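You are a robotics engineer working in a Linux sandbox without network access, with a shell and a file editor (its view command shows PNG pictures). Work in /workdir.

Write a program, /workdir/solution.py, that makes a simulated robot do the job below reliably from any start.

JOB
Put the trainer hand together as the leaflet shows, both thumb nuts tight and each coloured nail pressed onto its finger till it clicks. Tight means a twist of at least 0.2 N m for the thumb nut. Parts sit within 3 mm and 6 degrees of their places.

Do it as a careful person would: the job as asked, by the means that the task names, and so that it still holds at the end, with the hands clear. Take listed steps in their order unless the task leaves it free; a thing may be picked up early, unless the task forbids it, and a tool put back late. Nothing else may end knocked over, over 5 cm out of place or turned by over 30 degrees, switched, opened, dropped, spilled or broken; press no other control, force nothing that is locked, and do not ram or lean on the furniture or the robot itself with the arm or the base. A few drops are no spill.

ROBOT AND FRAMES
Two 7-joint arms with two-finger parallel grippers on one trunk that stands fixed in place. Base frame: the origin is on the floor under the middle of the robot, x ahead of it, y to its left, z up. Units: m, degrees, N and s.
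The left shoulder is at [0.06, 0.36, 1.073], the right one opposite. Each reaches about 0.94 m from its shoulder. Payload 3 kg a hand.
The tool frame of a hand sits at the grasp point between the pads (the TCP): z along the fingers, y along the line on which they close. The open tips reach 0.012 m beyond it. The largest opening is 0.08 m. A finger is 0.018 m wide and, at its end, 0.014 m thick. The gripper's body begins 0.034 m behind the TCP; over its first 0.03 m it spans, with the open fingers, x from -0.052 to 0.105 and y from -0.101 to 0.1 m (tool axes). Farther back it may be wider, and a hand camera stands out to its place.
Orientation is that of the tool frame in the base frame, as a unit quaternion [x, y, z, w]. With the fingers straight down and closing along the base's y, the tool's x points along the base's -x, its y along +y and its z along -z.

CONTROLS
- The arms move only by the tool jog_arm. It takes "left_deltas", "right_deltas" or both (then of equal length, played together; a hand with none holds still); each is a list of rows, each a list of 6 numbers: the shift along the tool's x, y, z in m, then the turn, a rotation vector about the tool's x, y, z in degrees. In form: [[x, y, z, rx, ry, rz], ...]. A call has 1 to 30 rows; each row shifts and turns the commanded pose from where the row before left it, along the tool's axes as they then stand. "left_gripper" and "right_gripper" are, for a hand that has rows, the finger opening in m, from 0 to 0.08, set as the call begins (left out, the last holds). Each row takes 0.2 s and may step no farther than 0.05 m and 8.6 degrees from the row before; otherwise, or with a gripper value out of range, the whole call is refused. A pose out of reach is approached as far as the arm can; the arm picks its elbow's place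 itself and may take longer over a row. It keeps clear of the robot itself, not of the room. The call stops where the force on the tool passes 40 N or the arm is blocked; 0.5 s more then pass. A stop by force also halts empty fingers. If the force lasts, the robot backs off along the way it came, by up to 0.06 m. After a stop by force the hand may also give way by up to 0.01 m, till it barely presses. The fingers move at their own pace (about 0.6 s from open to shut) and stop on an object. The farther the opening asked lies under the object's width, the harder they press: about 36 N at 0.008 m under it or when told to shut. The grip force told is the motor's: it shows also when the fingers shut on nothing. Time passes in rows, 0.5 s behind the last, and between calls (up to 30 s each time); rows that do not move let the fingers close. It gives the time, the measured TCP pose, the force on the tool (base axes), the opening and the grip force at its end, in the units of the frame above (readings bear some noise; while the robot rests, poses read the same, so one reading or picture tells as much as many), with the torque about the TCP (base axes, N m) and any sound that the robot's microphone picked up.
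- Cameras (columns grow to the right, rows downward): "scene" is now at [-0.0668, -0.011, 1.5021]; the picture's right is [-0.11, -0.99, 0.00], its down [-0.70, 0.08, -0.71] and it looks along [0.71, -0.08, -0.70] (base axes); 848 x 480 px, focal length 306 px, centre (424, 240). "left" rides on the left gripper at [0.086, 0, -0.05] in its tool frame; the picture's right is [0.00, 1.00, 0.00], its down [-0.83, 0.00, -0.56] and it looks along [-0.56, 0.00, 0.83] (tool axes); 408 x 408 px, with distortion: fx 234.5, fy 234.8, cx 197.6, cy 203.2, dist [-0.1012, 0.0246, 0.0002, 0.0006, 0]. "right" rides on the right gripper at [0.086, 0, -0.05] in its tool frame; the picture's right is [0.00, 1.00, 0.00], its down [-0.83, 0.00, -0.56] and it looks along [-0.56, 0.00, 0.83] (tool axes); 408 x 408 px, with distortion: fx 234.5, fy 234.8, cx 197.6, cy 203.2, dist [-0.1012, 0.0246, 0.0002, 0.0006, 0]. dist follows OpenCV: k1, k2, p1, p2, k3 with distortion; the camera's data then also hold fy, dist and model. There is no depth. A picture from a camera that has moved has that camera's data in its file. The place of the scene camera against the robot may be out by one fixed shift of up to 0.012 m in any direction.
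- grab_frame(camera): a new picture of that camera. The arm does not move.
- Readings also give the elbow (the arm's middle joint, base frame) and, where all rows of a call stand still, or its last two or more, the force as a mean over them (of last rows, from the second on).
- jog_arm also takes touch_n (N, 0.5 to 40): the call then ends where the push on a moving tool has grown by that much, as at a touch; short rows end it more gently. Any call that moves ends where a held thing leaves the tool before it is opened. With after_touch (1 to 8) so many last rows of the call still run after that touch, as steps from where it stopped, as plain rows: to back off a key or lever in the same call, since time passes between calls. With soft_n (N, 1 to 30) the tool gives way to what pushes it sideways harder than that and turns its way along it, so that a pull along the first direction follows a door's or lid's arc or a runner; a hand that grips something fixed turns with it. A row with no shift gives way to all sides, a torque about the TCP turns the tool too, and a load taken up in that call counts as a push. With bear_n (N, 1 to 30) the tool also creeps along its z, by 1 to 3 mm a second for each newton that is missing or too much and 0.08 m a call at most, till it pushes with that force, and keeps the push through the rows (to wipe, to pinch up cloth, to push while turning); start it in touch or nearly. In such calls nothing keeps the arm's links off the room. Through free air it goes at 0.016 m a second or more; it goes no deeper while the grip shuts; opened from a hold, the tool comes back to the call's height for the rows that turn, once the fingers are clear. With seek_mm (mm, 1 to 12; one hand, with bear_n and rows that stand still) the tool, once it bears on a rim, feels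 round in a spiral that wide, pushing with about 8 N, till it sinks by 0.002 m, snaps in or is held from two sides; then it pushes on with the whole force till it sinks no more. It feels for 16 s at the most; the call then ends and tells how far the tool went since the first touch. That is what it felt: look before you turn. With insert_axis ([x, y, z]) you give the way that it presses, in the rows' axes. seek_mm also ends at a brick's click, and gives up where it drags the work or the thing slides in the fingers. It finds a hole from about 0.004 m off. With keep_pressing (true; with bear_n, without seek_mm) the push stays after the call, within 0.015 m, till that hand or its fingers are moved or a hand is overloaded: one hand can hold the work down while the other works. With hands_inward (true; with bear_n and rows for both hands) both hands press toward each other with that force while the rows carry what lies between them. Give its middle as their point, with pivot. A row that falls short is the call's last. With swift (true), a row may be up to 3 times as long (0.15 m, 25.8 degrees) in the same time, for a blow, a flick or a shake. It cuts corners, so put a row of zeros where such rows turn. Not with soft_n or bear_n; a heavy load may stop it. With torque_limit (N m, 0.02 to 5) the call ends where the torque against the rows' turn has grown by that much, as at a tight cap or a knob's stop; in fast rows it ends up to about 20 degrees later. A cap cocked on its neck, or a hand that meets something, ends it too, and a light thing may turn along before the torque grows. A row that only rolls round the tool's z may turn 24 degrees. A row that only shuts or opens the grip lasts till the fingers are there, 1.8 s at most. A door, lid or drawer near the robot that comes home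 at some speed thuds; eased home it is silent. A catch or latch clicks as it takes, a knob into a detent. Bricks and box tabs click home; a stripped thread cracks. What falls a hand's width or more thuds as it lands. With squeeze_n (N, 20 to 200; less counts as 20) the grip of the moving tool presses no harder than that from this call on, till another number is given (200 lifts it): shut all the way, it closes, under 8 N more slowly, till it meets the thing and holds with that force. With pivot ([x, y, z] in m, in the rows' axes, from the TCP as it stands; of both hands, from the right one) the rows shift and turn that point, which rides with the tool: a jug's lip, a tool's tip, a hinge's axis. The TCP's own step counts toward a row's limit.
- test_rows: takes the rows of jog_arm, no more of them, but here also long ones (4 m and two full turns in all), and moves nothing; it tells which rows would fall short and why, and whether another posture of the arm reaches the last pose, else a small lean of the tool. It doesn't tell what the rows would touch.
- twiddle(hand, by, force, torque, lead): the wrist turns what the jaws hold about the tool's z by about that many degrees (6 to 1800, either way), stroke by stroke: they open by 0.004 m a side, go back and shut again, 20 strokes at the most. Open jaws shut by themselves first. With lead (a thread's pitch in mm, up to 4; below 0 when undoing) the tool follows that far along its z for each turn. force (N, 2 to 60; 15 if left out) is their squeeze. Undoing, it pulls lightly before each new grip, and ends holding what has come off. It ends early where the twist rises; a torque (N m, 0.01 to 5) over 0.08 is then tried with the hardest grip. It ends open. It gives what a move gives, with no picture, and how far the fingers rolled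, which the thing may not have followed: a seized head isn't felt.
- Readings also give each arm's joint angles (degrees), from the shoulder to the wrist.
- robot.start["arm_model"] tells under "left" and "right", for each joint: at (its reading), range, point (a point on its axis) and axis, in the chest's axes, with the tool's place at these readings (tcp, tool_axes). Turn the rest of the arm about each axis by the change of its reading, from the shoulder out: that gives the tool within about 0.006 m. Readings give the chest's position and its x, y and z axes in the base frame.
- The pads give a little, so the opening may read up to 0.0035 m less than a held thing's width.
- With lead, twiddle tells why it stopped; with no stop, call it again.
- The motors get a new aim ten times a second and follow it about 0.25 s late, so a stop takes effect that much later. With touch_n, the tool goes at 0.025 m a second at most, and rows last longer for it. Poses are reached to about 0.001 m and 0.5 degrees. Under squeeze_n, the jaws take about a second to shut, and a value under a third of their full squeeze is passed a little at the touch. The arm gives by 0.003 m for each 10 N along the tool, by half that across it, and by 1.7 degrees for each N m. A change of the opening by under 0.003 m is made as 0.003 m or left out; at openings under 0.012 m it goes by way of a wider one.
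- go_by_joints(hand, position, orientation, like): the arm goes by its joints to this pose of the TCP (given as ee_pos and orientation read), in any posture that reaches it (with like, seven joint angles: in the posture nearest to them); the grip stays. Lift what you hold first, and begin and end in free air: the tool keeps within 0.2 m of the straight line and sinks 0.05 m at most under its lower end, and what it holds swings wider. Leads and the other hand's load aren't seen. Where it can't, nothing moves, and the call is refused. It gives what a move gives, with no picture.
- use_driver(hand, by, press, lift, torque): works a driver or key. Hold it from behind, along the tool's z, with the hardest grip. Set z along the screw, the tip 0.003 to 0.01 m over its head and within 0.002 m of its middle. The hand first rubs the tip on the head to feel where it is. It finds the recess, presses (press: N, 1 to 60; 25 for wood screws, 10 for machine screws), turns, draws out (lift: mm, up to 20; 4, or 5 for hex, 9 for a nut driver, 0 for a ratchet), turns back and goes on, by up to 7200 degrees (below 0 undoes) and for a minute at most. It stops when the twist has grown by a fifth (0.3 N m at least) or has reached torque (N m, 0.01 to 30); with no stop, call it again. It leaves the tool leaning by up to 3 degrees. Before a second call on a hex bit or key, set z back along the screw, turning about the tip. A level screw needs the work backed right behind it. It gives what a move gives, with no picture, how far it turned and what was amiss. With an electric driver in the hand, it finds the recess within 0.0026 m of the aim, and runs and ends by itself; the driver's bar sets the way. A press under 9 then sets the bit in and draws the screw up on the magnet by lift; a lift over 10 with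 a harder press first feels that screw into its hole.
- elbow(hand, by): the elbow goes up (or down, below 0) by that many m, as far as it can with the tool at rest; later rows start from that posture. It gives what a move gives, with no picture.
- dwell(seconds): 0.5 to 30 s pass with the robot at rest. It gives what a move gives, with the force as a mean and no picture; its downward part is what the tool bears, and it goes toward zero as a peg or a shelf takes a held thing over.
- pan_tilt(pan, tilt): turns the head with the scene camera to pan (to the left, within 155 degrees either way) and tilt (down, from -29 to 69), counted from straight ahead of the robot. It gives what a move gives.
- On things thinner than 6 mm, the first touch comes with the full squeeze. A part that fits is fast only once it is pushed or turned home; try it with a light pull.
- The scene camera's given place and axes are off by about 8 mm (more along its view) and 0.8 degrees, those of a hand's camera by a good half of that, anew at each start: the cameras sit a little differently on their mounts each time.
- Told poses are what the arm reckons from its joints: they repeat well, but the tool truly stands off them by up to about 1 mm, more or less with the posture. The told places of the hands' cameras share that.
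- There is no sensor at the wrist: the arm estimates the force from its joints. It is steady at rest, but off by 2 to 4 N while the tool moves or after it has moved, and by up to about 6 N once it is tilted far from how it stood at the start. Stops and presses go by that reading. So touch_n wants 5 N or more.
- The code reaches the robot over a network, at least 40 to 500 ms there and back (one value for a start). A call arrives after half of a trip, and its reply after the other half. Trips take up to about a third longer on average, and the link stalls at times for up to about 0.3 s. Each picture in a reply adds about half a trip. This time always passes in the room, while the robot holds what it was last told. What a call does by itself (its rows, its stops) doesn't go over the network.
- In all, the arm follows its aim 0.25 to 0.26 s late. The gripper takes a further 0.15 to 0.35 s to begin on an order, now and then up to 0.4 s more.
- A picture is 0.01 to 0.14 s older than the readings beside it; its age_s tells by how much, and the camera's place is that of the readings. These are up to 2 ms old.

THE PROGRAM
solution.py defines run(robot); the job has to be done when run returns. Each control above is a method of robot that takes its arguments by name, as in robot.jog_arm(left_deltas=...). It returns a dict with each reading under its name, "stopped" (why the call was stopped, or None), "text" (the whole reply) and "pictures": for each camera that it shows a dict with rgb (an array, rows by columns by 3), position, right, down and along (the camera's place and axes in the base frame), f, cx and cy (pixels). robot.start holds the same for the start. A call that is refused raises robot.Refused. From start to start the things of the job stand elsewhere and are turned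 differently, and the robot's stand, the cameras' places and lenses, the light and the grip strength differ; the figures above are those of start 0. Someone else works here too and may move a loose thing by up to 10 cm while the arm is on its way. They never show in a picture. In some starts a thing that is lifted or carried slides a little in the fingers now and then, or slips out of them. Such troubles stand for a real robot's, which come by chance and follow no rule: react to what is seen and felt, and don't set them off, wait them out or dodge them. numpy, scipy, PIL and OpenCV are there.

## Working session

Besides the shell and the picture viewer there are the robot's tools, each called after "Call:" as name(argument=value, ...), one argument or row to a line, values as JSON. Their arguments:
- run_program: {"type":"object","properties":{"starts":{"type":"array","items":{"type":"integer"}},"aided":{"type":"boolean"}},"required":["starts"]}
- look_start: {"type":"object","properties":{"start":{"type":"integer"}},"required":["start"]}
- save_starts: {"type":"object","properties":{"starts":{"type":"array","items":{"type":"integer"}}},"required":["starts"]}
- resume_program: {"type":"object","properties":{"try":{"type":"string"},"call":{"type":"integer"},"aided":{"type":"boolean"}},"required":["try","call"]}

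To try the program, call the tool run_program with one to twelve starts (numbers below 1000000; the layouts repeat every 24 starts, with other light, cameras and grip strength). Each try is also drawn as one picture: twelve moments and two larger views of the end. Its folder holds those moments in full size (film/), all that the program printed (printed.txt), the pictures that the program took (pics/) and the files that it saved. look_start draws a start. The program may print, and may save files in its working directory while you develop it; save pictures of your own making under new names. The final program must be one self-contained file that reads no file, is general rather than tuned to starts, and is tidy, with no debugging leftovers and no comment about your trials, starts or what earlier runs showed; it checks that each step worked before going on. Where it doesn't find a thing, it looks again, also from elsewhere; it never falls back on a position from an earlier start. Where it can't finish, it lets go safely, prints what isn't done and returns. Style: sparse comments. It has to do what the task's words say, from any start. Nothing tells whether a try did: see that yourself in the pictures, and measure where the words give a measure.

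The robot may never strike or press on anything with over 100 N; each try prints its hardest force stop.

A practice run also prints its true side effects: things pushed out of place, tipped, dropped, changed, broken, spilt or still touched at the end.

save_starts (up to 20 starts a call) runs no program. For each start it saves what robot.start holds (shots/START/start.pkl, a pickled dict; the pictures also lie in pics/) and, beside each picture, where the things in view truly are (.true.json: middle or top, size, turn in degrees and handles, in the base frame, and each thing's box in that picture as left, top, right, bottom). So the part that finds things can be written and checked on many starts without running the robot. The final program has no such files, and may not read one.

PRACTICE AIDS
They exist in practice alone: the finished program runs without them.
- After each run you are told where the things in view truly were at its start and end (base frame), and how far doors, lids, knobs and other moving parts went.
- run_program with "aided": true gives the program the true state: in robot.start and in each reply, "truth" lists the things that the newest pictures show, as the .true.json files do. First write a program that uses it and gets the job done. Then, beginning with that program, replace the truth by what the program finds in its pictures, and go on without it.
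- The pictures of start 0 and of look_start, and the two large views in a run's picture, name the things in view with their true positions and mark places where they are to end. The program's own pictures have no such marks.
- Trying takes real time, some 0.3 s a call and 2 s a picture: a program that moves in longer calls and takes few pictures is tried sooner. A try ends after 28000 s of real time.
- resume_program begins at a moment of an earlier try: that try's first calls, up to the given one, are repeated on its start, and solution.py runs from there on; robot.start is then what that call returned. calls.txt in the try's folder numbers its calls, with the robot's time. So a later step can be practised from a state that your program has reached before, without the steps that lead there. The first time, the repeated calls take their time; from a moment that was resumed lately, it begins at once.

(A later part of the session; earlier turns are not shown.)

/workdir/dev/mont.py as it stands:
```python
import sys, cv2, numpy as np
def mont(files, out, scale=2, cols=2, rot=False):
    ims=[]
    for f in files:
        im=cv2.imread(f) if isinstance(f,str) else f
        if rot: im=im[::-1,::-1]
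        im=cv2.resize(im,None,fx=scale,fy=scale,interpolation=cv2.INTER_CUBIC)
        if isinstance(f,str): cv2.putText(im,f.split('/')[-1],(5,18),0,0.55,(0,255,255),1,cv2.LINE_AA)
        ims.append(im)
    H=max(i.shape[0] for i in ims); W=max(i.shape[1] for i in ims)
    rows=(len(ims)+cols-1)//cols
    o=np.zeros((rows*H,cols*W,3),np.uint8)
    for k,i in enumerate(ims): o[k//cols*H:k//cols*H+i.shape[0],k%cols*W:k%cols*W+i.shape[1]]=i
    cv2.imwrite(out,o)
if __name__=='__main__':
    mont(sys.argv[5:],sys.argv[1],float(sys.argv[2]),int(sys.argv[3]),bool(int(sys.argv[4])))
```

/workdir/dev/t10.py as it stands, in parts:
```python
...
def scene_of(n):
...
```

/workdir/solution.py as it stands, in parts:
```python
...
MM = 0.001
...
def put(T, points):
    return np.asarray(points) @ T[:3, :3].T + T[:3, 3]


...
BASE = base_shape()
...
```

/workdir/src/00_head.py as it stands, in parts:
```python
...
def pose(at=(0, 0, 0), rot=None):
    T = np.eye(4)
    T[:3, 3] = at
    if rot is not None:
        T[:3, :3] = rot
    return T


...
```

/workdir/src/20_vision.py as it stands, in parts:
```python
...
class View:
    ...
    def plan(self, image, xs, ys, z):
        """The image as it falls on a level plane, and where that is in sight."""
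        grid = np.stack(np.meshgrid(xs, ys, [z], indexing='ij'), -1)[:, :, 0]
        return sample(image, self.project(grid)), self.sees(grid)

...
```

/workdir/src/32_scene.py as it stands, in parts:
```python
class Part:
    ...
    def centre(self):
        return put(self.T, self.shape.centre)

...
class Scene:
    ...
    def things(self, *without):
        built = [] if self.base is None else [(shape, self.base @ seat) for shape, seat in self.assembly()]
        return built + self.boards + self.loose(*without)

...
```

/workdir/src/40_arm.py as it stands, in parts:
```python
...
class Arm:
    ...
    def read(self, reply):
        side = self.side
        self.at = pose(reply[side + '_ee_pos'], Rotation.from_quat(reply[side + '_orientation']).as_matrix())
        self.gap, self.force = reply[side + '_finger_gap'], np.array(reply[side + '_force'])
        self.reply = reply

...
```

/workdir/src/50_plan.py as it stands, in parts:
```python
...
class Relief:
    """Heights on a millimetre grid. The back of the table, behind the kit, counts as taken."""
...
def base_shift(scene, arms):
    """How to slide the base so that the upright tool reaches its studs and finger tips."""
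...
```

```bash
cd /workdir && cat src/50_plan.py
```

```text
# ---------------------------------------------------------------- room for the gripper

REAR = 0.92
MOST_TILT = 36.5


def lattice(x0, x1, y0, y1, z0, z1, step):
    """Points all over the faces of a box."""
    axes = [np.linspace(a, b, int(np.ceil((b - a) / step)) + 1) for a, b in ((x0, x1), (y0, y1), (z0, z1))]
    points = np.stack(np.meshgrid(*axes), -1).reshape(-1, 3)
    return points[((points == (x0, y0, z0)) | (points == (x1, y1, z1))).any(1)] * MM


def both_jaws(points):
    return np.vstack([points, points * (1, -1, 1)]), np.repeat([0.5, -0.5], len(points))


TIPS = both_jaws(np.vstack([lattice(-9, 9, 0, 14, 12.4, 12.4, 3), lattice(-9, 9, 0, 14.5, -5, 8, 4.6)]))
KNUCKLES = both_jaws(np.vstack([lattice(-10, 10, 11, 18 + k, -10 - 1.4 * k, -10 - 1.4 * k, 7) for k in (0, 4, 8)]))
BODY = np.vstack([lattice(-21, 21, -101, 101, -34, -34, 8), lattice(-32, 32, -101, 101, -90, -44, 12),
                  lattice(-52, -30, -20, 20, -82, -43, 11), lattice(72, 110, -16, 16, -85, -47, 10),
                  lattice(-55, 75, -55, 55, -260, -100, 45)])


@functools.lru_cache(maxsize=200)
def top_view(shape, placed):
    """The first cell of a placed shape and the heights of its top from there on."""
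    T = np.frombuffer(placed).reshape(4, 4)
    cells = (put(T, shape.corners)[:, :2] - Relief.ORIGIN) / MM
    first = np.floor(cells.min(0)).astype(int)
    heights = np.zeros(np.ceil(cells.max(0)).astype(int) - first + 1, np.float32)
    for solid in shape.solids:
        cells = (put(T, solid.corners)[:, :2] - Relief.ORIGIN) / MM - first
        window = tuple(slice(int(a), int(b) + 1) for a, b in zip(cells.min(0), cells.max(0)))
        xy = (np.mgrid[window].reshape(2, -1).T + first) * MM + Relief.ORIGIN
        enter, leave = solid.pierce(put(inv(T), np.c_[xy, np.full(len(xy), 2.0)]), -T[2, :3])
        heights[window] = np.maximum(heights[window], np.where(enter < leave, 2.0 - enter, 0).reshape(heights[window].shape))
    return first, heights


class Relief:
    """Heights on a millimetre grid. The back of the table, behind the kit, counts as taken."""

    ORIGIN, SIZE = np.array([0.35, -0.8]), (800, 1600)

    def __init__(self, scene, things):
        x, y = (start + np.arange(n) * MM for start, n in zip(self.ORIGIN, self.SIZE))
        H = np.full(self.SIZE, scene.table, np.float32)
        for shape, T in things:
            (i, j), heights = top_view(shape, T.tobytes())
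            window = H[max(i, 0):i + len(heights), max(j, 0):j + heights.shape[1]]
            if window.shape == heights.shape:
                np.maximum(window, heights, out=window)
        last = ndimage.maximum_filter1d(np.where(H > scene.table + MM, x[:, None], 0).max(0), 41)
        wedge = scene.table + np.minimum(2 * (x[:, None] - np.maximum(REAR, last + 0.006)), 0.33)
        H = np.maximum(H, wedge.astype(np.float32))
        self.layers = {m: cv2.dilate(H, cv2.getStructuringElement(cv2.MORPH_ELLIPSE, (2 * m + 1,) * 2)) for m in (1, 3, 6)}
        self.layers[0] = H

    def under(self, points, margin=0):
        cells = np.clip(np.rint((points[..., :2] - self.ORIGIN) / MM).astype(np.int32), 0, np.array(self.SIZE) - 1)
        return self.layers[margin][cells[..., 0], cells[..., 1]]

    def room(self, poses, points, margin, sides=0, gaps=0):
        """How far each pose could sink before one of these points touches."""
        least = np.empty(len(poses))
        gaps = np.broadcast_to(gaps, len(poses))
        for k in range(0, len(poses), 500):
            T = poses[k:k + 500]
            spread = (gaps[k:k + 500, None] * sides)[..., None] * T[:, None, :3, 1]
            world = points @ T[:, :3, :3].transpose(0, 2, 1) + T[:, None, :3, 3] + spread
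            least[k:k + 500] = (world[..., 2] - self.under(world, margin)).min(1)
        return least

    def jaw_room(self, poses, gaps, margin=1):
        return np.minimum(self.room(poses, TIPS[0], margin, TIPS[1], gaps),
                          self.room(poses, KNUCKLES[0], max(margin, 3), KNUCKLES[1], gaps) - MM)

    def tool_room(self, poses, gaps, margin=1):
        return np.minimum(self.jaw_room(poses, gaps, margin), self.room(poses, BODY, 6) - 2 * MM)

    def jaw_play(self, poses, widths, plays):
        """The widest play that the jaws have around a part, the room under the tool, and a cost for both."""
        room = self.jaw_room(poses, widths + plays[0] * MM)
        free = np.flatnonzero(room > 0.3 * MM)
        room[free] = np.minimum(room[free], self.room(poses[free], BODY, 6) - 2 * MM)
        play, free = np.full(len(poses), float(plays[0])), np.flatnonzero(room > 0.3 * MM)
        cost = np.where(room > 0.3 * MM, 0.9 * np.maximum(2.5 - room / MM, 0) + 1.2 * len(plays), np.inf)
        for wider, margin in [(p, 1) for p in plays[1:]] + [(plays[-1], 3)]:
            free = free[self.jaw_room(poses[free], widths[free] + wider * MM, margin) > np.minimum(room[free], 2 * MM) - 0.2 * MM]
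            play[free] = wider
            cost[free] -= 1.2
        return play * MM, room, cost


# ---------------------------------------------------------------- grips

SINKS = {12: 3, 11.5: 2.2, 11: 1.5, 10: 0.8, 8.5: 0.3, 7: 0, 5: 0}


@functools.lru_cache(maxsize=None)
def grips(shape):
    """Every way to pinch a shape: the tool's poses in its frame, the widths, the costs."""
    pitches = np.array([turn(Y, pitch) for pitch in np.arange(0, 360, 7.5)])[:, None]
    poses, widths, costs = [], [], []
    for (*point, closing, width, cost), sign, roll in itertools.product(shape.pinches, (1, -1), (0, 8, -8, 16, -16)):
        ahead, skew = X if closing is Z else -Z, abs(np.sin(np.radians(roll))) * width / 2
        frame = pose(np.array(point) * MM, np.c_[np.cross(sign * closing, ahead), sign * closing, ahead])
        sinks = np.array([turn(X, roll) @ pose((0, 0, (skew - sink) * MM)) for sink in SINKS])
        poses.append((frame @ pitches @ sinks).reshape(-1, 4, 4))
        widths.append(np.full(len(poses[-1]), (width + 0.05 * abs(roll)) * MM))
        costs.append(cost + 0.35 * abs(roll) + np.tile(list(SINKS.values()), len(pitches)))
    return np.vstack(poses), np.concatenate(widths), np.concatenate(costs)


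def lean(T):
    return np.degrees(np.arccos(np.clip(-T[..., 2, 2], -1, 1)))


def strain(arm, T, per_degree=0.05):
    """A cost for leaning the tool, twisting the wrist and stretching the arm."""
    stretch, _, twist = arm.stance(T)
    cost = per_degree * lean(T) + twist / 150 + np.maximum(twist - 120, 0) / 15 + np.maximum(stretch - 0.69, 0) / 0.008
    return np.where(arm.reaches(T, 0.002) & (lean(T) < MOST_TILT), cost, np.inf)


class Hold:
    """A grip on a part. G is the tool's pose in the part's frame; the jaws come with some play and room below."""

    def __init__(self, arm, part, G, width, cost, play=0.012, room=0.01):
        self.arm, self.part, self.G, self.width = arm, part, G, width
        self.cost, self.play, self.room = cost, play, room


class Release:
    """Where a held part is let go, and how much wider than it the jaws open."""

    def __init__(self, goal, play, cost):
        self.goal, self.play, self.cost = goal, play, cost


def holds(arm, part, relief):
    """The ways in which an arm can take a part from where it lies, best first."""
    G, widths, costs = grips(part.shape)
    costs = costs + strain(arm, part.T @ G)
    G, widths, costs = (column[np.isfinite(costs)] for column in (G, widths, costs))
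    for tried in part.tried:
        costs += 2.5 * (np.abs(G - tried)[:, :3, :3].max((1, 2)) < 0.1) * (np.abs(G - tried)[:, :3, 3].max(1) < 0.004)
    play, room, tight = relief.jaw_play(part.T @ G, widths, (4, 7, 12))
    low, high = part.shape.corners.min(0) - 0.005, part.shape.corners.max(0) + 0.005
    found = []
    for i in np.argsort(costs + tight)[:min(900, np.isfinite(tight).sum())]:
        body = put(G[i], BODY)
        if not ((body > low) & (body < high)).all(1).any():
            found.append(Hold(arm, part, G[i], widths[i], costs[i] + tight[i], play[i], room[i]))
    return found


def ways_in(part):
    """Poses, in the frame of its seat, from which a part drops into place, with costs."""
    if part.shape in FINGERS.values():
        return [(flat(0, 0, lift) @ turn(Y, -tip_up), cost) for lift, tip_up, cost in ((2, 3, 0), (3.5, 8, 1), (5, 12, 4))]
    if part.shape in NAILS.values():
        return [(ALONE, 0)]
    lifts = [THREAD] if part.shape is NUT else [0.5, 4, 8, 12]
    return [(flat(0, 0, lift, spin), 0.4 * (lift - lifts[0])) for spin in part.shape.spins for lift in lifts]


def best_release(options, base, relief):
    """Of several holds on one part, the one that best puts it in its place, and how."""
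    if not options:
        return None
    arm, part = options[0].arm, options[0].part
    ways, costs = (np.array(column) for column in zip(*ways_in(part)))
    T = base @ part.seat @ ways @ np.array([hold.G for hold in options])[:, None]
    upright = part.shape is NUT or part.shape in NAILS.values()
    total = np.array([hold.cost for hold in options])[:, None] + costs + strain(arm, T, 0.3 if upright else 0.05)
    if part.shape in NAILS.values():
        total[lean(T) > 17] = np.inf
    able, play = np.isfinite(total), np.zeros(total.shape)
    widths = np.array([hold.width for hold in options])[np.nonzero(able)[0]]
    play[able], _, tight = relief.jaw_play(T[able], widths, (3, 6))
    total[able] += tight
    i, k = np.unravel_index(total.argmin(), total.shape)
    return (options[i], Release(part.seat @ ways[k], play[i, k], total[i, k])) if np.isfinite(total[i, k]) else None


# ---------------------------------------------------------------- putting a part down for a new grip

def flat_places(scene, relief, shape):
    """Level poses of a part on free, flat ground."""
    low, high = shape.corners.min(0) / MM - 8, shape.corners.max(0) / MM + 8
    feet = lattice(low[0], high[0], low[1], high[1], 0, 0, 9) - shape.centre * (1, 1, 0)
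    places = np.array([turn(Z, yaw) for yaw in range(0, 360, 30)])[:, None].repeat(15 * 41, 1)
    places[..., :2, 3] = np.stack(np.meshgrid(np.linspace(0.57, 0.85, 15), np.linspace(-0.5, 0.5, 41)), -1).reshape(-1, 2)
    places = places.reshape(-1, 4, 4)
    world = feet @ places[:, :3, :3].transpose(0, 2, 1) + places[:, None, :3, 3]
    places[:, 2, 3] = relief.under(world).min(1)
    even = (relief.under(world, 6).max(1) < places[:, 2, 3] + MM) & (places[:, 2, 3] < scene.table + 0.016)
    inside = (world[..., 0] > np.polyval(scene.edge, world[..., 1]) + 0.012).all(1)
    return places[even & inside] @ pose(-shape.centre * (1, 1, 0))


def tipping(shape, G):
    """The least turn that brings the tool within its lean, from an upright part, and how far a part may be left tilted."""
    limit = 70 if shape in FINGERS.values() else 62 if shape is NUT or shape in NAILS.values() else 40
    tilt = tilt_of(G)
    return unit(tilt), np.degrees(np.linalg.norm(tilt)), limit


def put_downs(hold, places, relief, near):
    """Ways to leave a held part so that it lies or falls upright, best first, each with the place it ends in."""
    shape, found = hold.part.shape, []
    axis, angle, limit = tipping(shape, hold.G)
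    for most in (35, 29, 23, 12, 0):
        left = max(angle - most, 0)
        if left > limit or (found and left == 0):
            continue
        tipped = about(shape.centre, turn(axis, -left))
        goals = places @ raised(tipped, MM - put(tipped, shape.corners)[:, 2].min())
        cost = strain(hold.arm, goals @ hold.G) + np.linalg.norm(goals[:, :2, 3] - near[:2], axis=1) / 0.08 + 0.12 * left
        order = np.argsort(cost)[:min(500, np.isfinite(cost).sum())]
        play = 0.012 if left > 40 else 0.006
        drop = np.maximum(2 - relief.tool_room(goals[order] @ hold.G, hold.width + play, 3) / MM, 0)
        found += [(Release(raised(goals[k], d * MM), play, hold.cost + cost[k] + 0.5 * d), places[k]) for k, d in zip(order, drop) if d < 10]
    return sorted(found, key=lambda way: way[0].cost)


def clash(hold, G, width):
    """Whether jaws at G would run into those of a hold."""
    tips = put(inv(hold.G) @ G, TIPS[0] + np.outer(TIPS[1], Y) * (width + 0.004))
    x, y, z = np.abs(tips[:, 0]), np.abs(tips[:, 1]) - hold.width / 2, tips[:, 2]
    return ((x < 0.0108) & (y > -0.002) & (y < 0.02) & (z < 0.0145)).any()


def counter_hold(hold, taker):
    """The best grip from the part's top with which the other arm can take it over, face to face."""
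    G, widths, costs = grips(hold.part.shape)
    _, _, twist = taker.stance(giving_pose(hold.arm) @ inv(hold.G) @ G)
    able = (G[:, :3, 2] @ hold.G[:3, 2] < -0.95) & (lean(G) < 16) & (twist < 140)
    costs = np.where(able, costs + twist / 60 + 0.1 * lean(G), np.inf)
    for i in np.argsort(costs)[:min(400, able.sum())]:
        if not clash(hold, G[i], widths[i]):
            return Hold(taker, hold.part, G[i], widths[i], costs[i])
    return None


def giving_pose(arm):
    return flat(655, 7 * arm.sign, 950) @ turn(X, -90 * arm.sign) @ DOWN


# ---------------------------------------------------------------- where the base has to stand

def base_shift(scene, arms):
    """How to slide the base so that the upright tool reaches its studs and finger tips."""
    shifts = np.stack(np.meshgrid(np.arange(-0.15, 0.03, 0.005), np.arange(-0.1, 0.101, 0.005), [0]), -1).reshape(-1, 3)
    shifts = np.vstack([np.zeros(3), shifts])
    cost = np.linalg.norm(shifts, axis=1) / 0.04 + 1.5 * shifts.any(1)
    for part in scene.parts:
        T = np.tile(DOWN, (len(shifts), 1, 1))
        T[:, :3, 3] = put(scene.base @ part.seat, part.shape.centre + 0.011 * Z) + shifts
        leans = [np.maximum(arm.stance(T)[0] - 0.696, 0) / 0.0036 for arm in arms]
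        bringer = leans[int(part.T is not None and part.centre[1] < 0)]
        if part.shape is NUT:
            cost += 2.5 * np.min(leans, 0) + 0.1 * bringer
        else:
            cost += np.minimum((0.4 if part.shape in NAILS.values() else 0.06) * bringer, 5)
    corners = put(scene.base, BASE.extras[0].corners)
    fixed, loose = (Relief(scene, things).layers[0] > scene.table + MM for things in (scene.boards, scene.loose()))
    distance = ndimage.distance_transform_edt(~loose)

    def swept(margin, *moves):
        ring = (np.vstack([corners + move for move in moves])[:, 1::-1] - Relief.ORIGIN[::-1]) / MM
        mask = cv2.fillConvexPoly(np.zeros(Relief.SIZE, np.uint8), cv2.convexHull(np.rint(ring).astype(np.int32)), 1)
        return cv2.dilate(mask, np.ones((2 * margin + 1,) * 2, np.uint8)) > 0

    new, best = ~swept(4, 0), (np.inf, np.zeros(3))
    for k in np.argsort(cost):
        moved = corners + shifts[k]
        if cost[k] >= best[0]:
            break
        if k and (moved[:, 0] < np.polyval(scene.edge, moved[:, 1]) + 0.003).any():
            continue
        way = swept(3, 0, shifts[k]) & new
        if not (way & fixed).any():
            crowding = max(24 - distance[swept(0, shifts[k])].min(), 0) / 4
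            best = min(best, (cost[k] + crowding + 0.02 * (way & loose).sum(), shifts[k]), key=lambda pair: pair[0])
    return best[1]
```

```bash
cd /workdir && cat dev/off.py dev/xlib.py dev/t10.py
```

```text
import pickle, glob, sys, time
src=''.join(open(f).read() for f in sorted(glob.glob('/workdir/src/*.py')))
exec(compile(src,'src','exec'))
exec(open('/workdir/dev/xlib.py').read())
sys.path.insert(0,'/workdir/dev')
from mont import mont
STARTS=[0,2,3,5,7,8,10,14,16,17,19,23]
class FakeRobot:
    def __init__(s,start): s.start=start
def load(n):
    d=pickle.load(open(f'/workdir/runs/017_start{n}/survey.pkl','rb'))
    r=FakeRobot(d['start']); arms={s:Arm(r,s) for s in ('left','right')}
    views={(side,tag):View(arms[side].eye,p,gap) for side,tag,p,gap,tr in d['rec']}
    truth={}
    for side,tag,p,gap,tr in d['rec']:
        for t in tr: truth[(t['name'],round(t['centre'][0],2),round(t['centre'][1],2))]=t
    return d,arms,views,list(truth.values())
def balance(eye, views, z=.74):
    p=[]
    for v in views:
        im,ok=v.plan(v.raw.astype(np.float32),np.arange(.58,.95,.004),np.arange(-.3,.3,.004),z); p.append(im[ok])
    q=np.log(np.vstack(p)+5); uv=q-q[:,1:2]
    g=np.median(uv,0)
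    for r in (.15,.08,.05,.04): g=np.median(uv[np.linalg.norm(uv-g,axis=1)<r],0)
    eye.white=np.exp(g).astype(np.float32)
def draw(v,things,scale=3,crop=True,held=False,pad=25):
    im=cv2.resize(np.clip(v.rgb,0,255).astype(np.uint8)[...,::-1].copy(),None,fx=scale,fy=scale,interpolation=cv2.INTER_CUBIC); allp=[]
    for shape,T,*col in things:
        M=inv(v.eye.on_tool@v.eye.mount if held else v.camera)@T
        p,_,rim=outline(v,shape,M,1.5)
        if not len(p): continue
        uv=v.pixels(put(M,p)); allp.append(uv)
        for q in uv: cv2.circle(im,tuple(np.round(((q+.5)*scale-.5)*8).astype(int).tolist()),5,col[0] if col else (0,255,0),-1,cv2.LINE_AA,3)
    if crop and allp:
        a=np.vstack(allp); lo=np.clip(a.min(0)-pad,0,400).astype(int)*scale; hi=np.clip(a.max(0)+pad,8,408).astype(int)*scale
        im=im[lo[1]:max(hi[1],lo[1]+9),lo[0]:max(hi[0],lo[0]+9)]
    return im
def err(T,Tt):
    d=log(inv(Tt)@T); return np.round(np.r_[(T[:3,3]-Tt[:3,3])/MM,np.degrees(d[3:])],1)
np.set_printoptions(suppress=True,linewidth=200)
def calibrated(n):
    d,arms,views,truth=load(n)
    B=true_pose([t for t in truth if t['name']=='trainer hand base'][0]); fits={}
    for side in ('left','right'):
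        eye=arms[side].eye; vs=[v for (s,t),v in views.items() if s==side]
        balance(eye,[views[side,'A']])
        for v in vs: v.refresh()
        cs=[v for (s,t),v in views.items() if s==side and t[0] in 'cA']
        fits[side]=Fit([(BASE,np.eye(4))],B,cs,sigmas((20,20,.3),(.1,.1,10)),(14,10,7,5,3,2,1.5,1.2),mounts=True); fits[side].views=cs
        for v in vs: v.refresh()
    return d,arms,views,truth,fits,B
SH={'hand cushion':CUSHION,'trainer palm':PALM,'trainer hand back':BACK,'wrist cuff':CUFF,'thumb nut':NUT,'trainer thumb':FINGERS[68,10.3],'trainer medium finger':FINGERS[82,8.85],'trainer long finger':FINGERS[96,8.85],'trainer short finger':FINGERS[66,8.85]}
for c in NAILS: SH[c+' trainer nail']=NAILS[c]
def parts_of(truth):
    out=[]
    for t in truth:
        if t['name'] in SH and not any(o['name']==t['name'] and np.linalg.norm(np.subtract(o['centre'],t['centre']))<.012 for o in out): out.append(t)
    return out
def match(part,truth):
    ts=[t for t in parts_of(truth) if SH[t['name']] is part.shape]
    if not ts or part.T is None: return None
    return min(ts,key=lambda t:np.linalg.norm(np.array(t['centre'])-part.centre))
def surveyed(n,tags='ABCD'):
    d,arms,views,truth,fits,B=calibrated(n)
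    sc=Scene(); sc.base=fits['left'].T; vs=[v for (s,k),v in views.items() if k in tags]
    sc.edge=front_edge(vs,.74); sc.find_parts(vs,sc.parts); sc.find_boards(vs)
    return d,arms,views,truth,sc
import pickle
from PIL import Image
ORIG={'trainer hand base':(12.5,31,-37),'hand cushion':(0,-18.7,-4.8),'trainer palm':(5.7,-17.1,-11),'trainer hand back':(5.7,-17.1,-5.5),'wrist cuff':(0,0,-10.4),'thumb nut':(0,0,-7)}
for n,L in (('trainer thumb',68),('trainer medium finger',82),('trainer long finger',96),('trainer short finger',66)): ORIG[n]=(-(L-7.5)/2,0,-7.4)
for c in NAILS: ORIG[c+' trainer nail']=(-4.7,0,-2.8)
def true_pose(t):
    extra=-90 if ('finger' in t['name'] or t['name']=='trainer thumb' or 'nail' in t['name']) else 0
    return pose(t['centre'])@turn(Z,t['yaw']+extra)@flat(*ORIG[t['name']])
class Lab:
    def __init__(s,robot):
        if len(robot.start.get('pictures',{}))<3:
            am=robot.start.get('arm_model') or {h:{'point':[[.06,y,0]]} for h,y in (('left',.36),('right',-.36))}; st=robot.dwell(seconds=1); st['pictures']={h:robot.grab_frame(camera=h)['pictures'][h] for h in ('left','right')}; st['arm_model']=am; robot.start=st
        s.r=robot; s.L=Arm(robot,'left'); s.R=Arm(robot,'right'); s.truth=list(robot.start.get('truth') or [])
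    def see(s,cam='scene',name=None):
        r=s.r.grab_frame(camera=cam); s.truth=r['truth']
        if name:
            p=r['pictures'][cam]; Image.fromarray(p['rgb']).save(f'snap_{name}.png'); pickle.dump((p,r['truth']),open(f'snap_{name}.pkl','wb'))
        return r['truth']
    def get(s,name,k=0):
        t=[t for t in s.truth if t['name']==name]
        return true_pose(t[k]) if len(t)>k else None
    def tell(s,*names):
        for t in s.truth:
            if any(n in t['name'] for n in names): print('   true',t['name'],t['centre'],t['yaw'],t['tilt'],t['foot_top_z'])
def grip(x,y,z,yaw,pitch=0):
    return flat(x,y,z,yaw)@DOWN@turn(Y,-pitch)
def say(a,tag,ref=None):
    d='' if ref is None else np.round((a.at[:3,3]-ref[:3,3])/MM,1)
    t=a.reply['text']; snd=[l for l in t.split('\n') if 'sound' in l or 'heard' in l]
    print(tag,d,'F',a.force,'gap',a.gap,'t',a.reply['time_s'],(a.reply['stopped'] or '')[-150:],snd)
def pick(a,P,G,op,lift=.07):
    T=P@G; print("" if a.reaches(T) else "FAR",end="")
    a.go(raised(a.aim,max(0,.87-a.aim[2,3])),raised(T,.09),opening=op); a.go(raised(T,.01),T,step=.025); a.set_jaws(0); say(a,'shut',T)
    s=a.go(raised(T,lift),step=.025)
    if s: say(a,'lift')
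def seek(a,n=8,mm=5):
    a.jog([[0.]*6]*2,bear_n=n,seek_mm=mm,insert_axis=[float(v) for v in a.aim[:3,:3].T@-Z]); print('   seek',a.reply.get(f'the {a.side} tool went since the first touch'),a.reply['stopped'])
def setdown(a,goal,G,top,op,dz=0):
    H=lambda z: raised(goal,z*MM)@G
    print("" if a.reaches(H(0)) else "FAR",end="")
    s=a.go(raised(a.aim,max(0,.845-a.aim[2,3])),raised(H(0),.845-H(0)[2,3]),H(top+3),step=.03)
    if s: say(a,'carry')
    s=a.go(H(dz),step=.005,touch_n=7); say(a,'down',H(0))
    if s and a.at[2,3]-H(0)[2,3]>.003+dz*MM: seek(a); say(a,'after seek',H(0)); a.go(raised(a.aim,.001))
    a.set_jaws(op); a.go(raised(a.aim,.06))
def brief(a):
    print('     ',{k:v for k,v in a.reply.items() if not k.startswith(('left','right','chest','head','text','pictures','truth','time','stopped in'))})
# planner test on surveyed scenes (cached)
exec(open('/workdir/dev/off.py').read())
import os
def scene_of(n):
    f=f'/workdir/tmp/scene{n}.pkl'
    if not os.path.exists(f):
        d,arms,views,truth,sc=surveyed(n)
        for p in sc.parts:
            t=match(p,truth)
            if t is not None and t['tilt']<3: p.T=true_pose(t)
        pickle.dump((sc.edge,sc.base,[T for s,T in sc.boards],[p.T for p in sc.parts]),open(f,'wb'))
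    d,arms,views,truth=load(n); sc=Scene(); sc.edge,sc.base,b,ts=pickle.load(open(f,'rb')); sc.boards=list(zip(BOARDS,b))
    for p,T in zip(sc.parts,ts): p.T=T
    return sc,[arms['left'],arms['right']]
def desc(h):
    G=h.G; return '%s G(%s) lean %.0f roll %.0f play %.0f room %.1f c%.1f'%(h.arm.side[0],','.join('%.0f'%v for v in G[:3,3]/MM),lean(h.part.T@G),np.degrees(np.arcsin(G[2,1])),h.play/MM,h.room/MM,h.cost)
if __name__=='__main__':
  for n in [int(a) for a in sys.argv[1:]] or STARTS:
    sc,arms=scene_of(n); t0=time.time(); sh=base_shift(sc,arms); sc.base=pose(sh)@sc.base
    print('==',n,'shift',(sh/MM).round()[:2],'stud stretch',[round(min(a.stance(pose(put(sc.base,np.array([0,y,75])*MM))@DOWN)[0] for a in arms),3) for y in (0,56)],'%.1fs'%(time.time()-t0))
    for p in sc.parts:
        t0=time.time(); rel=Relief(sc,sc.things(p)); opts=[holds(a,p,rel) for a in arms]
        plans=[r for r in (best_release(o,sc.base,rel) for o in opts) if r]
        if plans:
            h,r=min(plans,key=lambda x:x[1].cost)
            if r.cost>7 or len(sys.argv)==2: print('  %-13s'%p.name,desc(h),'| lean %.0f lift %.1f play %.0f total %.1f'%(lean(sc.base@r.goal@h.G),(r.goal[2,3]-p.seat[2,3])/MM,r.play/MM,r.cost),'%.1fs'%(time.time()-t0))
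        else: print('  %-13s'%p.name,'NO DIRECT up %.2f'%p.T[2,2],[len(o) for o in opts],[desc(o[0]) for o in opts if o])
        p.mounted=True
```

```bash
cd /workdir && ls runs | head -60; ls start0 start0/pics; cat dev/e11.py; cat dev/t7.py; cat dev/mont.py
```

```text
002_start1
004_start0
005_start0
006_start0
007_start0
008_start0
009_start13
010_start13
011_start13
011_start37
012_start13
013_start13
014_start13
015_start13
016_start13
017_start0
017_start10
017_start14
017_start16
017_start17
017_start19
017_start2
017_start23
017_start3
017_start5
017_start7
017_start8
start0:
pics

start0/pics:
000_left.json
000_left.png
000_right.json
000_right.png
000_scene.json
000_scene.png
def run(robot):
    g=Lab(robot); rec=[]; t0=robot.start['truth']; B=g.get('trainer hand base'); touch={}
    def park(a): a.fly(flat(500,450*a.sign,980)@DOWN,opening=.08)
    def shot(a,yaw,target,d,tag):
        for lean in (0,8,16,24,32):
            toward=unit((a.shoulder-target)*(1,1,0))
            T=a.facing(turn(np.cross(Z,toward),lean)@turn(Z,yaw)@DOWN,np.array(target),d)
            if a.reaches(T): break
        else: print('skip',tag); return
        a.fly(T,opening=.08); r=robot.grab_frame(camera=a.side); rec.append((a.side,tag,r['pictures'][a.side],a.gap,r['truth']))
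    park(g.R)
    for a in (g.L,g.R):
        s=a.sign
        shot(a,0,np.array([.75,.06*s,.75]),.36,'A'); shot(a,45*s,np.array([.78,.33*s,.75]),.30,'D'); shot(a,0,np.array([.76,.30*s,.75]),.33,'B'); shot(a,-60*s,np.array([.78,.30*s,.75]),.30,'C')
        c=put(B,np.array([-20,-70,27])*MM)
        for yaw,d in ((-130,.22),(-65,.2),(0,.17),(55,.2)): shot(a,yaw*s,c,d,f'c{yaw}')
        zs=[]
        for x,y in ((605,130),(605,200),(605,400),(605,470),(605,50)):
            p=np.array([x,y*s])*MM
            if min(np.hypot(*(np.array(t['centre'][:2])-p))-max(t['size'][:2])*(.75 if 'base' in t['name'] else .5) for t in t0)>.035: break
        T=flat(x,y*s,760)@DOWN; a.fly(raised(T,.12),opening=0); a.fly(raised(T,.004),step=.04); a.go(raised(T,-.02),step=.004,touch_n=6); zs.append(a.at[2,3]); f=a.force[2]
        a.jog([STILL]*3,bear_n=6); zs.append(a.at[2,3]); touch[a.side]=(x,y*s,zs,f,a.force[2]); a.fly(raised(a.aim,.12))
        park(a)
    st={k:v for k,v in robot.start.items() if k!='text'}
    pickle.dump(dict(start=st,rec=rec,touch=touch),open('survey.pkl','wb')); print(touch)
exec(open('/workdir/dev/off.py').read())
for n in [int(a) for a in sys.argv[1:]] or STARTS:
    t0=time.time(); d,arms,views,truth,sc=surveyed(n); print('==',n,'%.1fs'%(time.time()-t0),sc.board_score)
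    for p in sc.parts:
        t=match(p,truth)
        if p.T is None: print('  MISSING',p.name); continue
        if t is None: continue
        Tt=true_pose(t); e=(p.centre-put(Tt,p.shape.centre))/MM; tilt=np.degrees(np.arccos(p.T[2,2])); dy=wrap(heading(p.T[:3,0])-heading(Tt[:3,0]))
        if len(p.shape.spins)>1: dy=wrap(2*dy)/2*(p.shape is CUFF)
        f=p.fit; gap=f.merit-f.rivals[0].merit
        if np.linalg.norm(e)>3 or abs(tilt-t['tilt'])>6 or abs(dy)>4 or gap<.03: print('  %-14s'%p.name,e.round(1),'tilt %.0f/%d yaw %.0f score %.2f area %.0f rest %d gap %.2f to %d/%d'%(tilt,t['tilt'],dy,f.score,f.area,f.rest,gap,f.rivals[0].rest,f.rivals[0].flip-f.flip))
    ims=[draw(views[s,'B'],sc.things(),scale=2,crop=False) for s in ('left','right')]
    mont(ims,f'/workdir/tmp/sv{n}.png',1,2,True)
print(sc.tab.round(2)); print(sc.tab2.round(2))
import sys, cv2, numpy as np
def mont(files, out, scale=2, cols=2, rot=False):
    ims=[]
    for f in files:
        im=cv2.imread(f) if isinstance(f,str) else f
        if rot: im=im[::-1,::-1]
        im=cv2.resize(im,None,fx=scale,fy=scale,interpolation=cv2.INTER_CUBIC)
        if isinstance(f,str): cv2.putText(im,f.split('/')[-1],(5,18),0,0.55,(0,255,255),1,cv2.LINE_AA)
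        ims.append(im)
    H=max(i.shape[0] for i in ims); W=max(i.shape[1] for i in ims)
    rows=(len(ims)+cols-1)//cols
    o=np.zeros((rows*H,cols*W,3),np.uint8)
    for k,i in enumerate(ims): o[k//cols*H:k//cols*H+i.shape[0],k%cols*W:k%cols*W+i.shape[1]]=i
    cv2.imwrite(out,o)
if __name__=='__main__':
    mont(sys.argv[5:],sys.argv[1],float(sys.argv[2]),int(sys.argv[3]),bool(int(sys.argv[4])))
```

Call:
look_start(
  start=2,
)

```text
time_s: 0.0
left_ee_pos: [0.5288, 0.1108, 1.0878]
left_orientation: [0.0, 1.0, 0.0, 0.0]
left_force: [0.0, 0.0, 0.0]
left_ft_torque: [0.0, 0.0, 0.0]
left_finger_gap: 0.08
left_grasp_force: 0.0
left_joint angles: [21.3, -3.6, 6.6, 120.2, 0.4, 63.3, 27.7]
left_elbow: [0.114, 0.329, 1.3931]
right_ee_pos: [0.4806, -0.325, 1.0357]
right_orientation: [0.0, 1.0, 0.002, 0.001]
right_force: [0.0, 0.0, 0.0]
right_ft_torque: [0.0, 0.0, 0.0]
right_finger_gap: 0.08
right_grasp_force: 0.0
right_joint angles: [0.1, -19.3, 4.4, 144.8, 2.0, 54.4, 3.2]
right_elbow: [0.0332, -0.3542, 1.398]
chest position: [-0.0001, 0.0, 1.0729]
chest axes: [[1.0, 0.0, 0.0], [0.0, 1.0, 0.0], [0.0, 0.0, 1.0]]
head pan, tilt: [-3.7, 44.2]
pictures: runs/018_start2/pics/000_scene.png, runs/018_start2/pics/000_right.png, runs/018_start2/pics/000_left.png
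```

View /workdir/runs/018_start2/pics/000_scene.png

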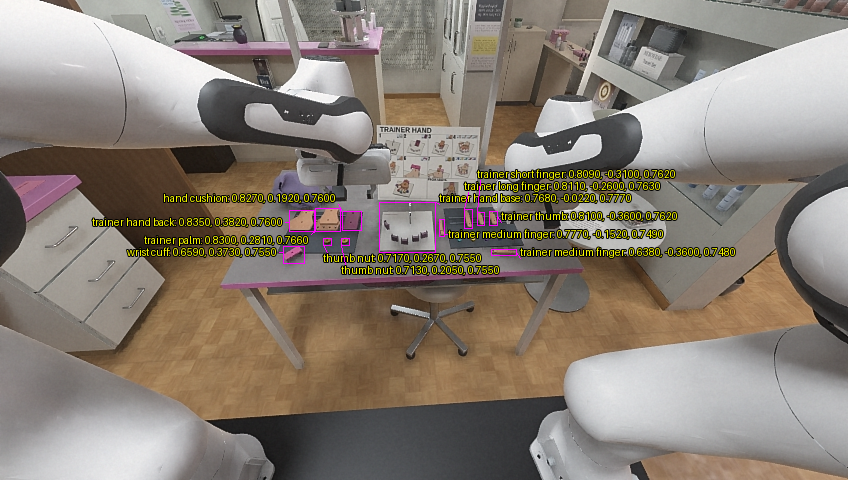

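```bash
cd /workdir && time python3 dev/t10.py 0 3 5 7 8 10 14 16 17 19 23 2>&1 | tail -90
```

```text
== 0 shift [-50. -20.] stud stretch [np.float64(0.673), np.float64(0.721)] 0.1s
  cushion       NO DIRECT up 1.00 [0, 0] []
  palm          NO DIRECT up 1.00 [8, 0] ['l G(0,47,17) lean 30 roll 0 play 12 room 4.8 c5.7']
  back          NO DIRECT up 1.00 [19, 0] ['l G(0,47,15) lean 30 roll 0 play 12 room 1.8 c6.5']
  cuff          NO DIRECT up 0.99 [595, 0] ['l G(0,0,19) lean 8 roll 0 play 12 room 3.6 c0.8']
  front nut     l G(-2,1,17) lean 15 roll 0 play 12 room 2.9 c1.1 | lean 15 lift 6.5 play 6 total 7.3 0.5s
  rear nut      NO DIRECT up 1.00 [900, 0] ['l G(0,0,16) lean 0 roll 0 play 12 room 3.6 c0.0']
  purple nail   r G(14,2,12) lean 11 roll 8 play 12 room 7.6 c12.6 | lean 11 lift 0.0 play 6 total 20.3 0.2s
== 3 shift [-110.   15.] stud stretch [np.float64(0.629), np.float64(0.68)] 0.1s
  cushion       l G(0,27,16) lean 8 roll 0 play 12 room 2.5 c3.9 | lean 8 lift 12.0 play 6 total 10.4 0.1s
  ring finger   NO DIRECT up 0.02 [0, 103] ['r G(54,-10,7) lean 8 roll 90 play 4 room 2.1 c6.6']
== 5 shift [-35.  40.] stud stretch [np.float64(0.666), np.float64(0.707)] 0.1s
  cushion       l G(0,27,16) lean 8 roll 0 play 12 room 2.8 c4.8 | lean 7 lift 12.0 play 6 total 11.3 0.1s
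  ring finger   NO DIRECT up 1.00 [0, 0] []
== 7 shift [-60.  20.] stud stretch [np.float64(0.649), np.float64(0.695)] 0.1s
  cushion       l G(0,31,16) lean 8 roll 0 play 12 room 7.7 c3.2 | lean 8 lift 12.0 play 6 total 9.6 0.1s
  ring finger   NO DIRECT up 1.00 [0, 6] ['r G(32,-1,18) lean 8 roll -8 play 12 room 0.4 c9.0']
  cuff          NO DIRECT up -1.00 [94, 0] ['l G(0,-0,3) lean 1 roll 0 play 12 room 3.6 c0.7']
== 8 shift [-70. -20.] stud stretch [np.float64(0.642), np.float64(0.697)] 0.1s
  cushion       l G(0,17,16) lean 15 roll 0 play 4 room 1.3 c9.1 | lean 15 lift 12.0 play 6 total 16.9 0.1s
  index finger  r G(39,-1,18) lean 8 roll -8 play 12 room 0.3 c8.9 | lean 11 lift 3.5 play 6 total 11.0 0.1s
  ring finger   NO DIRECT up 0.96 [0, 0] []
== 10 shift [-105.   45.] stud stretch [np.float64(0.647), np.float64(0.696)] 0.1s
  cushion       l G(0,35,16) lean 8 roll 0 play 12 room 7.7 c3.3 | lean 7 lift 12.0 play 6 total 9.2 0.1s
  middle finger NO DIRECT up -0.91 [0, 184] ['r G(38,2,0) lean 7 roll -16 play 12 room 2.8 c7.8']
  ring finger   NO DIRECT up 1.00 [0, 0] []
  rear nut      NO DIRECT up 1.00 [0, 0] []
== 14 shift [-75.  45.] stud stretch [np.float64(0.613), np.float64(0.664)] 0.1s
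  cushion       NO DIRECT up 1.00 [58, 0] ['l G(0,32,14) lean 23 roll 0 play 4 room 2.4 c6.7']
  little finger NO DIRECT up -0.99 [0, 232] ['r G(30,0,-2) lean 5 roll 0 play 12 room 2.9 c1.3']
  index finger  r G(32,-1,18) lean 8 roll -8 play 12 room 0.4 c10.1 | lean 11 lift 3.5 play 6 total 13.8 0.1s
  rear nut      l G(-1,-3,20) lean 10 roll 0 play 12 room 0.8 c4.3 | lean 15 lift 6.5 play 6 total 9.7 0.1s
== 16 shift [-70.  15.] stud stretch [np.float64(0.648), np.float64(0.696)] 0.1s
  cushion       l G(0,27,16) lean 8 roll 0 play 12 room 3.3 c4.6 | lean 7 lift 12.0 play 6 total 11.0 0.1s
  little finger NO DIRECT up -0.99 [0, 148] ['r G(25,0,-2) lean 3 roll 0 play 12 room 2.9 c1.7']
  ring finger   NO DIRECT up -1.00 [0, 130] ['r G(39,0,-3) lean 1 roll 0 play 12 room 2.5 c3.2']
== 17 shift [-85. -70.] stud stretch [np.float64(0.583), np.float64(0.536)] 0.2s
  cushion       l G(0,35,16) lean 8 roll 0 play 12 room 7.7 c2.9 | lean 8 lift 12.0 play 6 total 9.0 0.1s
  thumb         NO DIRECT up -0.89 [0, 0] []
  little finger r G(31,1,18) lean 8 roll -8 play 12 room 0.4 c8.4 | lean 9 lift 2.0 play 6 total 9.3 0.1s
  ring finger   NO DIRECT up -0.99 [0, 0] []
  blue nail     r G(1,0,12) lean 7 roll 0 play 12 room 11.0 c2.2 | lean 7 lift 0.0 play 3 total 8.2 0.2s
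  yellow nail   r G(1,0,12) lean 7 roll 0 play 12 room 10.9 c2.3 | lean 7 lift 0.0 play 6 total 7.3 0.2s
== 19 shift [-60. -25.] stud stretch [np.float64(0.67), np.float64(0.645)] 0.1s
  cushion       l G(0,35,16) lean 8 roll 0 play 12 room 7.7 c5.1 | lean 8 lift 12.0 play 6 total 10.6 0.1s
  little finger NO DIRECT up -0.99 [0, 46] ['r G(34,0,-2) lean 7 roll 0 play 12 room 2.1 c1.9']
  middle finger NO DIRECT up -1.00 [0, 270] ['r G(46,0,-3) lean 2 roll 0 play 12 room 2.5 c1.9']
  ring finger   NO DIRECT up -0.99 [0, 201] ['r G(43,0,-2) lean 9 roll 0 play 12 room 2.4 c2.2']
  cuff          NO DIRECT up -1.00 [83, 50] ['l G(0,-0,5) lean 1 roll 0 play 12 room 2.3 c0.7', 'r G(0,0,5) lean 1 roll 0 play 12 room 2.3 c0.9']
== 23 shift [-100.   10.] stud stretch [np.float64(0.598), np.float64(0.579)] 0.2s
  cushion       l G(0,34,16) lean 8 roll 0 play 12 room 8.2 c5.3 | lean 7 lift 12.0 play 6 total 10.4 0.1s
  index finger  NO DIRECT up 1.00 [0, 128] ['r G(47,0,16) lean 8 roll 0 play 12 room 3.1 c1.4']
  purple nail   r G(2,0,12) lean 0 roll 0 play 12 room 12.1 c3.9 | lean 0 lift 0.0 play 6 total 7.1 0.2s
  blue nail     r G(2,0,12) lean 3 roll 0 play 12 room 13.3 c1.9 | lean 0 lift 0.0 play 3 total 7.3 0.2s
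  red nail      r G(1,-2,12) lean 11 roll 8 play 12 room 7.6 c9.2 | lean 11 lift 0.0 play 6 total 15.9 0.1s
real	5m44.949s
user	5m53.001s
sys	0m3.872s
```

```bash
cd /workdir && cat > dev/t11.py <<'EOF'
# plan-view pictures of cached scenes after base shift
import sys
args=sys.argv[1:]; sys.argv=sys.argv[:1]
__name__='x'
exec(open('/workdir/dev/t10.py').read())
ims=[]
for n in map(int,args):
    sc,arms=scene_of(n); old=sc.base; sh=base_shift(sc,arms); sc.base=pose(sh)@sc.base
    rel=Relief(sc,sc.things()); H=rel.layers[0]
    im=cv2.applyColorMap(np.clip((H-.735)/.06*255,0,255).astype(np.uint8),cv2.COLORMAP_TURBO)
    ring=np.rint((put(old,BASE.extras[0].corners)[:,1::-1]-Relief.ORIGIN[::-1])/MM).astype(np.int32); cv2.polylines(im,[cv2.convexHull(ring)],True,(255,255,255))
    ys=np.arange(1600); xs=np.rint((np.polyval(sc.edge,ys*MM-.8)-.35)/MM).astype(int); im[xs,ys]=255
    im=np.ascontiguousarray(im[::-1,::-1])
    for p in sc.parts:
        if p.T is not None:
            c=(p.centre[:2]-Relief.ORIGIN)/MM; cv2.putText(im,p.name[:3],(int(1600-c[1]),int(800-c[0])),0,.45,(255,255,255),1,cv2.LINE_AA)
    im=im[170:620,280:1320].copy(); cv2.putText(im,str(n),(5,20),0,.7,(255,255,255),2); ims.append(im)
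mont(ims,'/workdir/tmp/plan.png',1,2 if len(ims)>2 else 1)
EOF
python3 dev/t11.py 0 5 7 8 10 14 17 23
```

```text
(no output)
```

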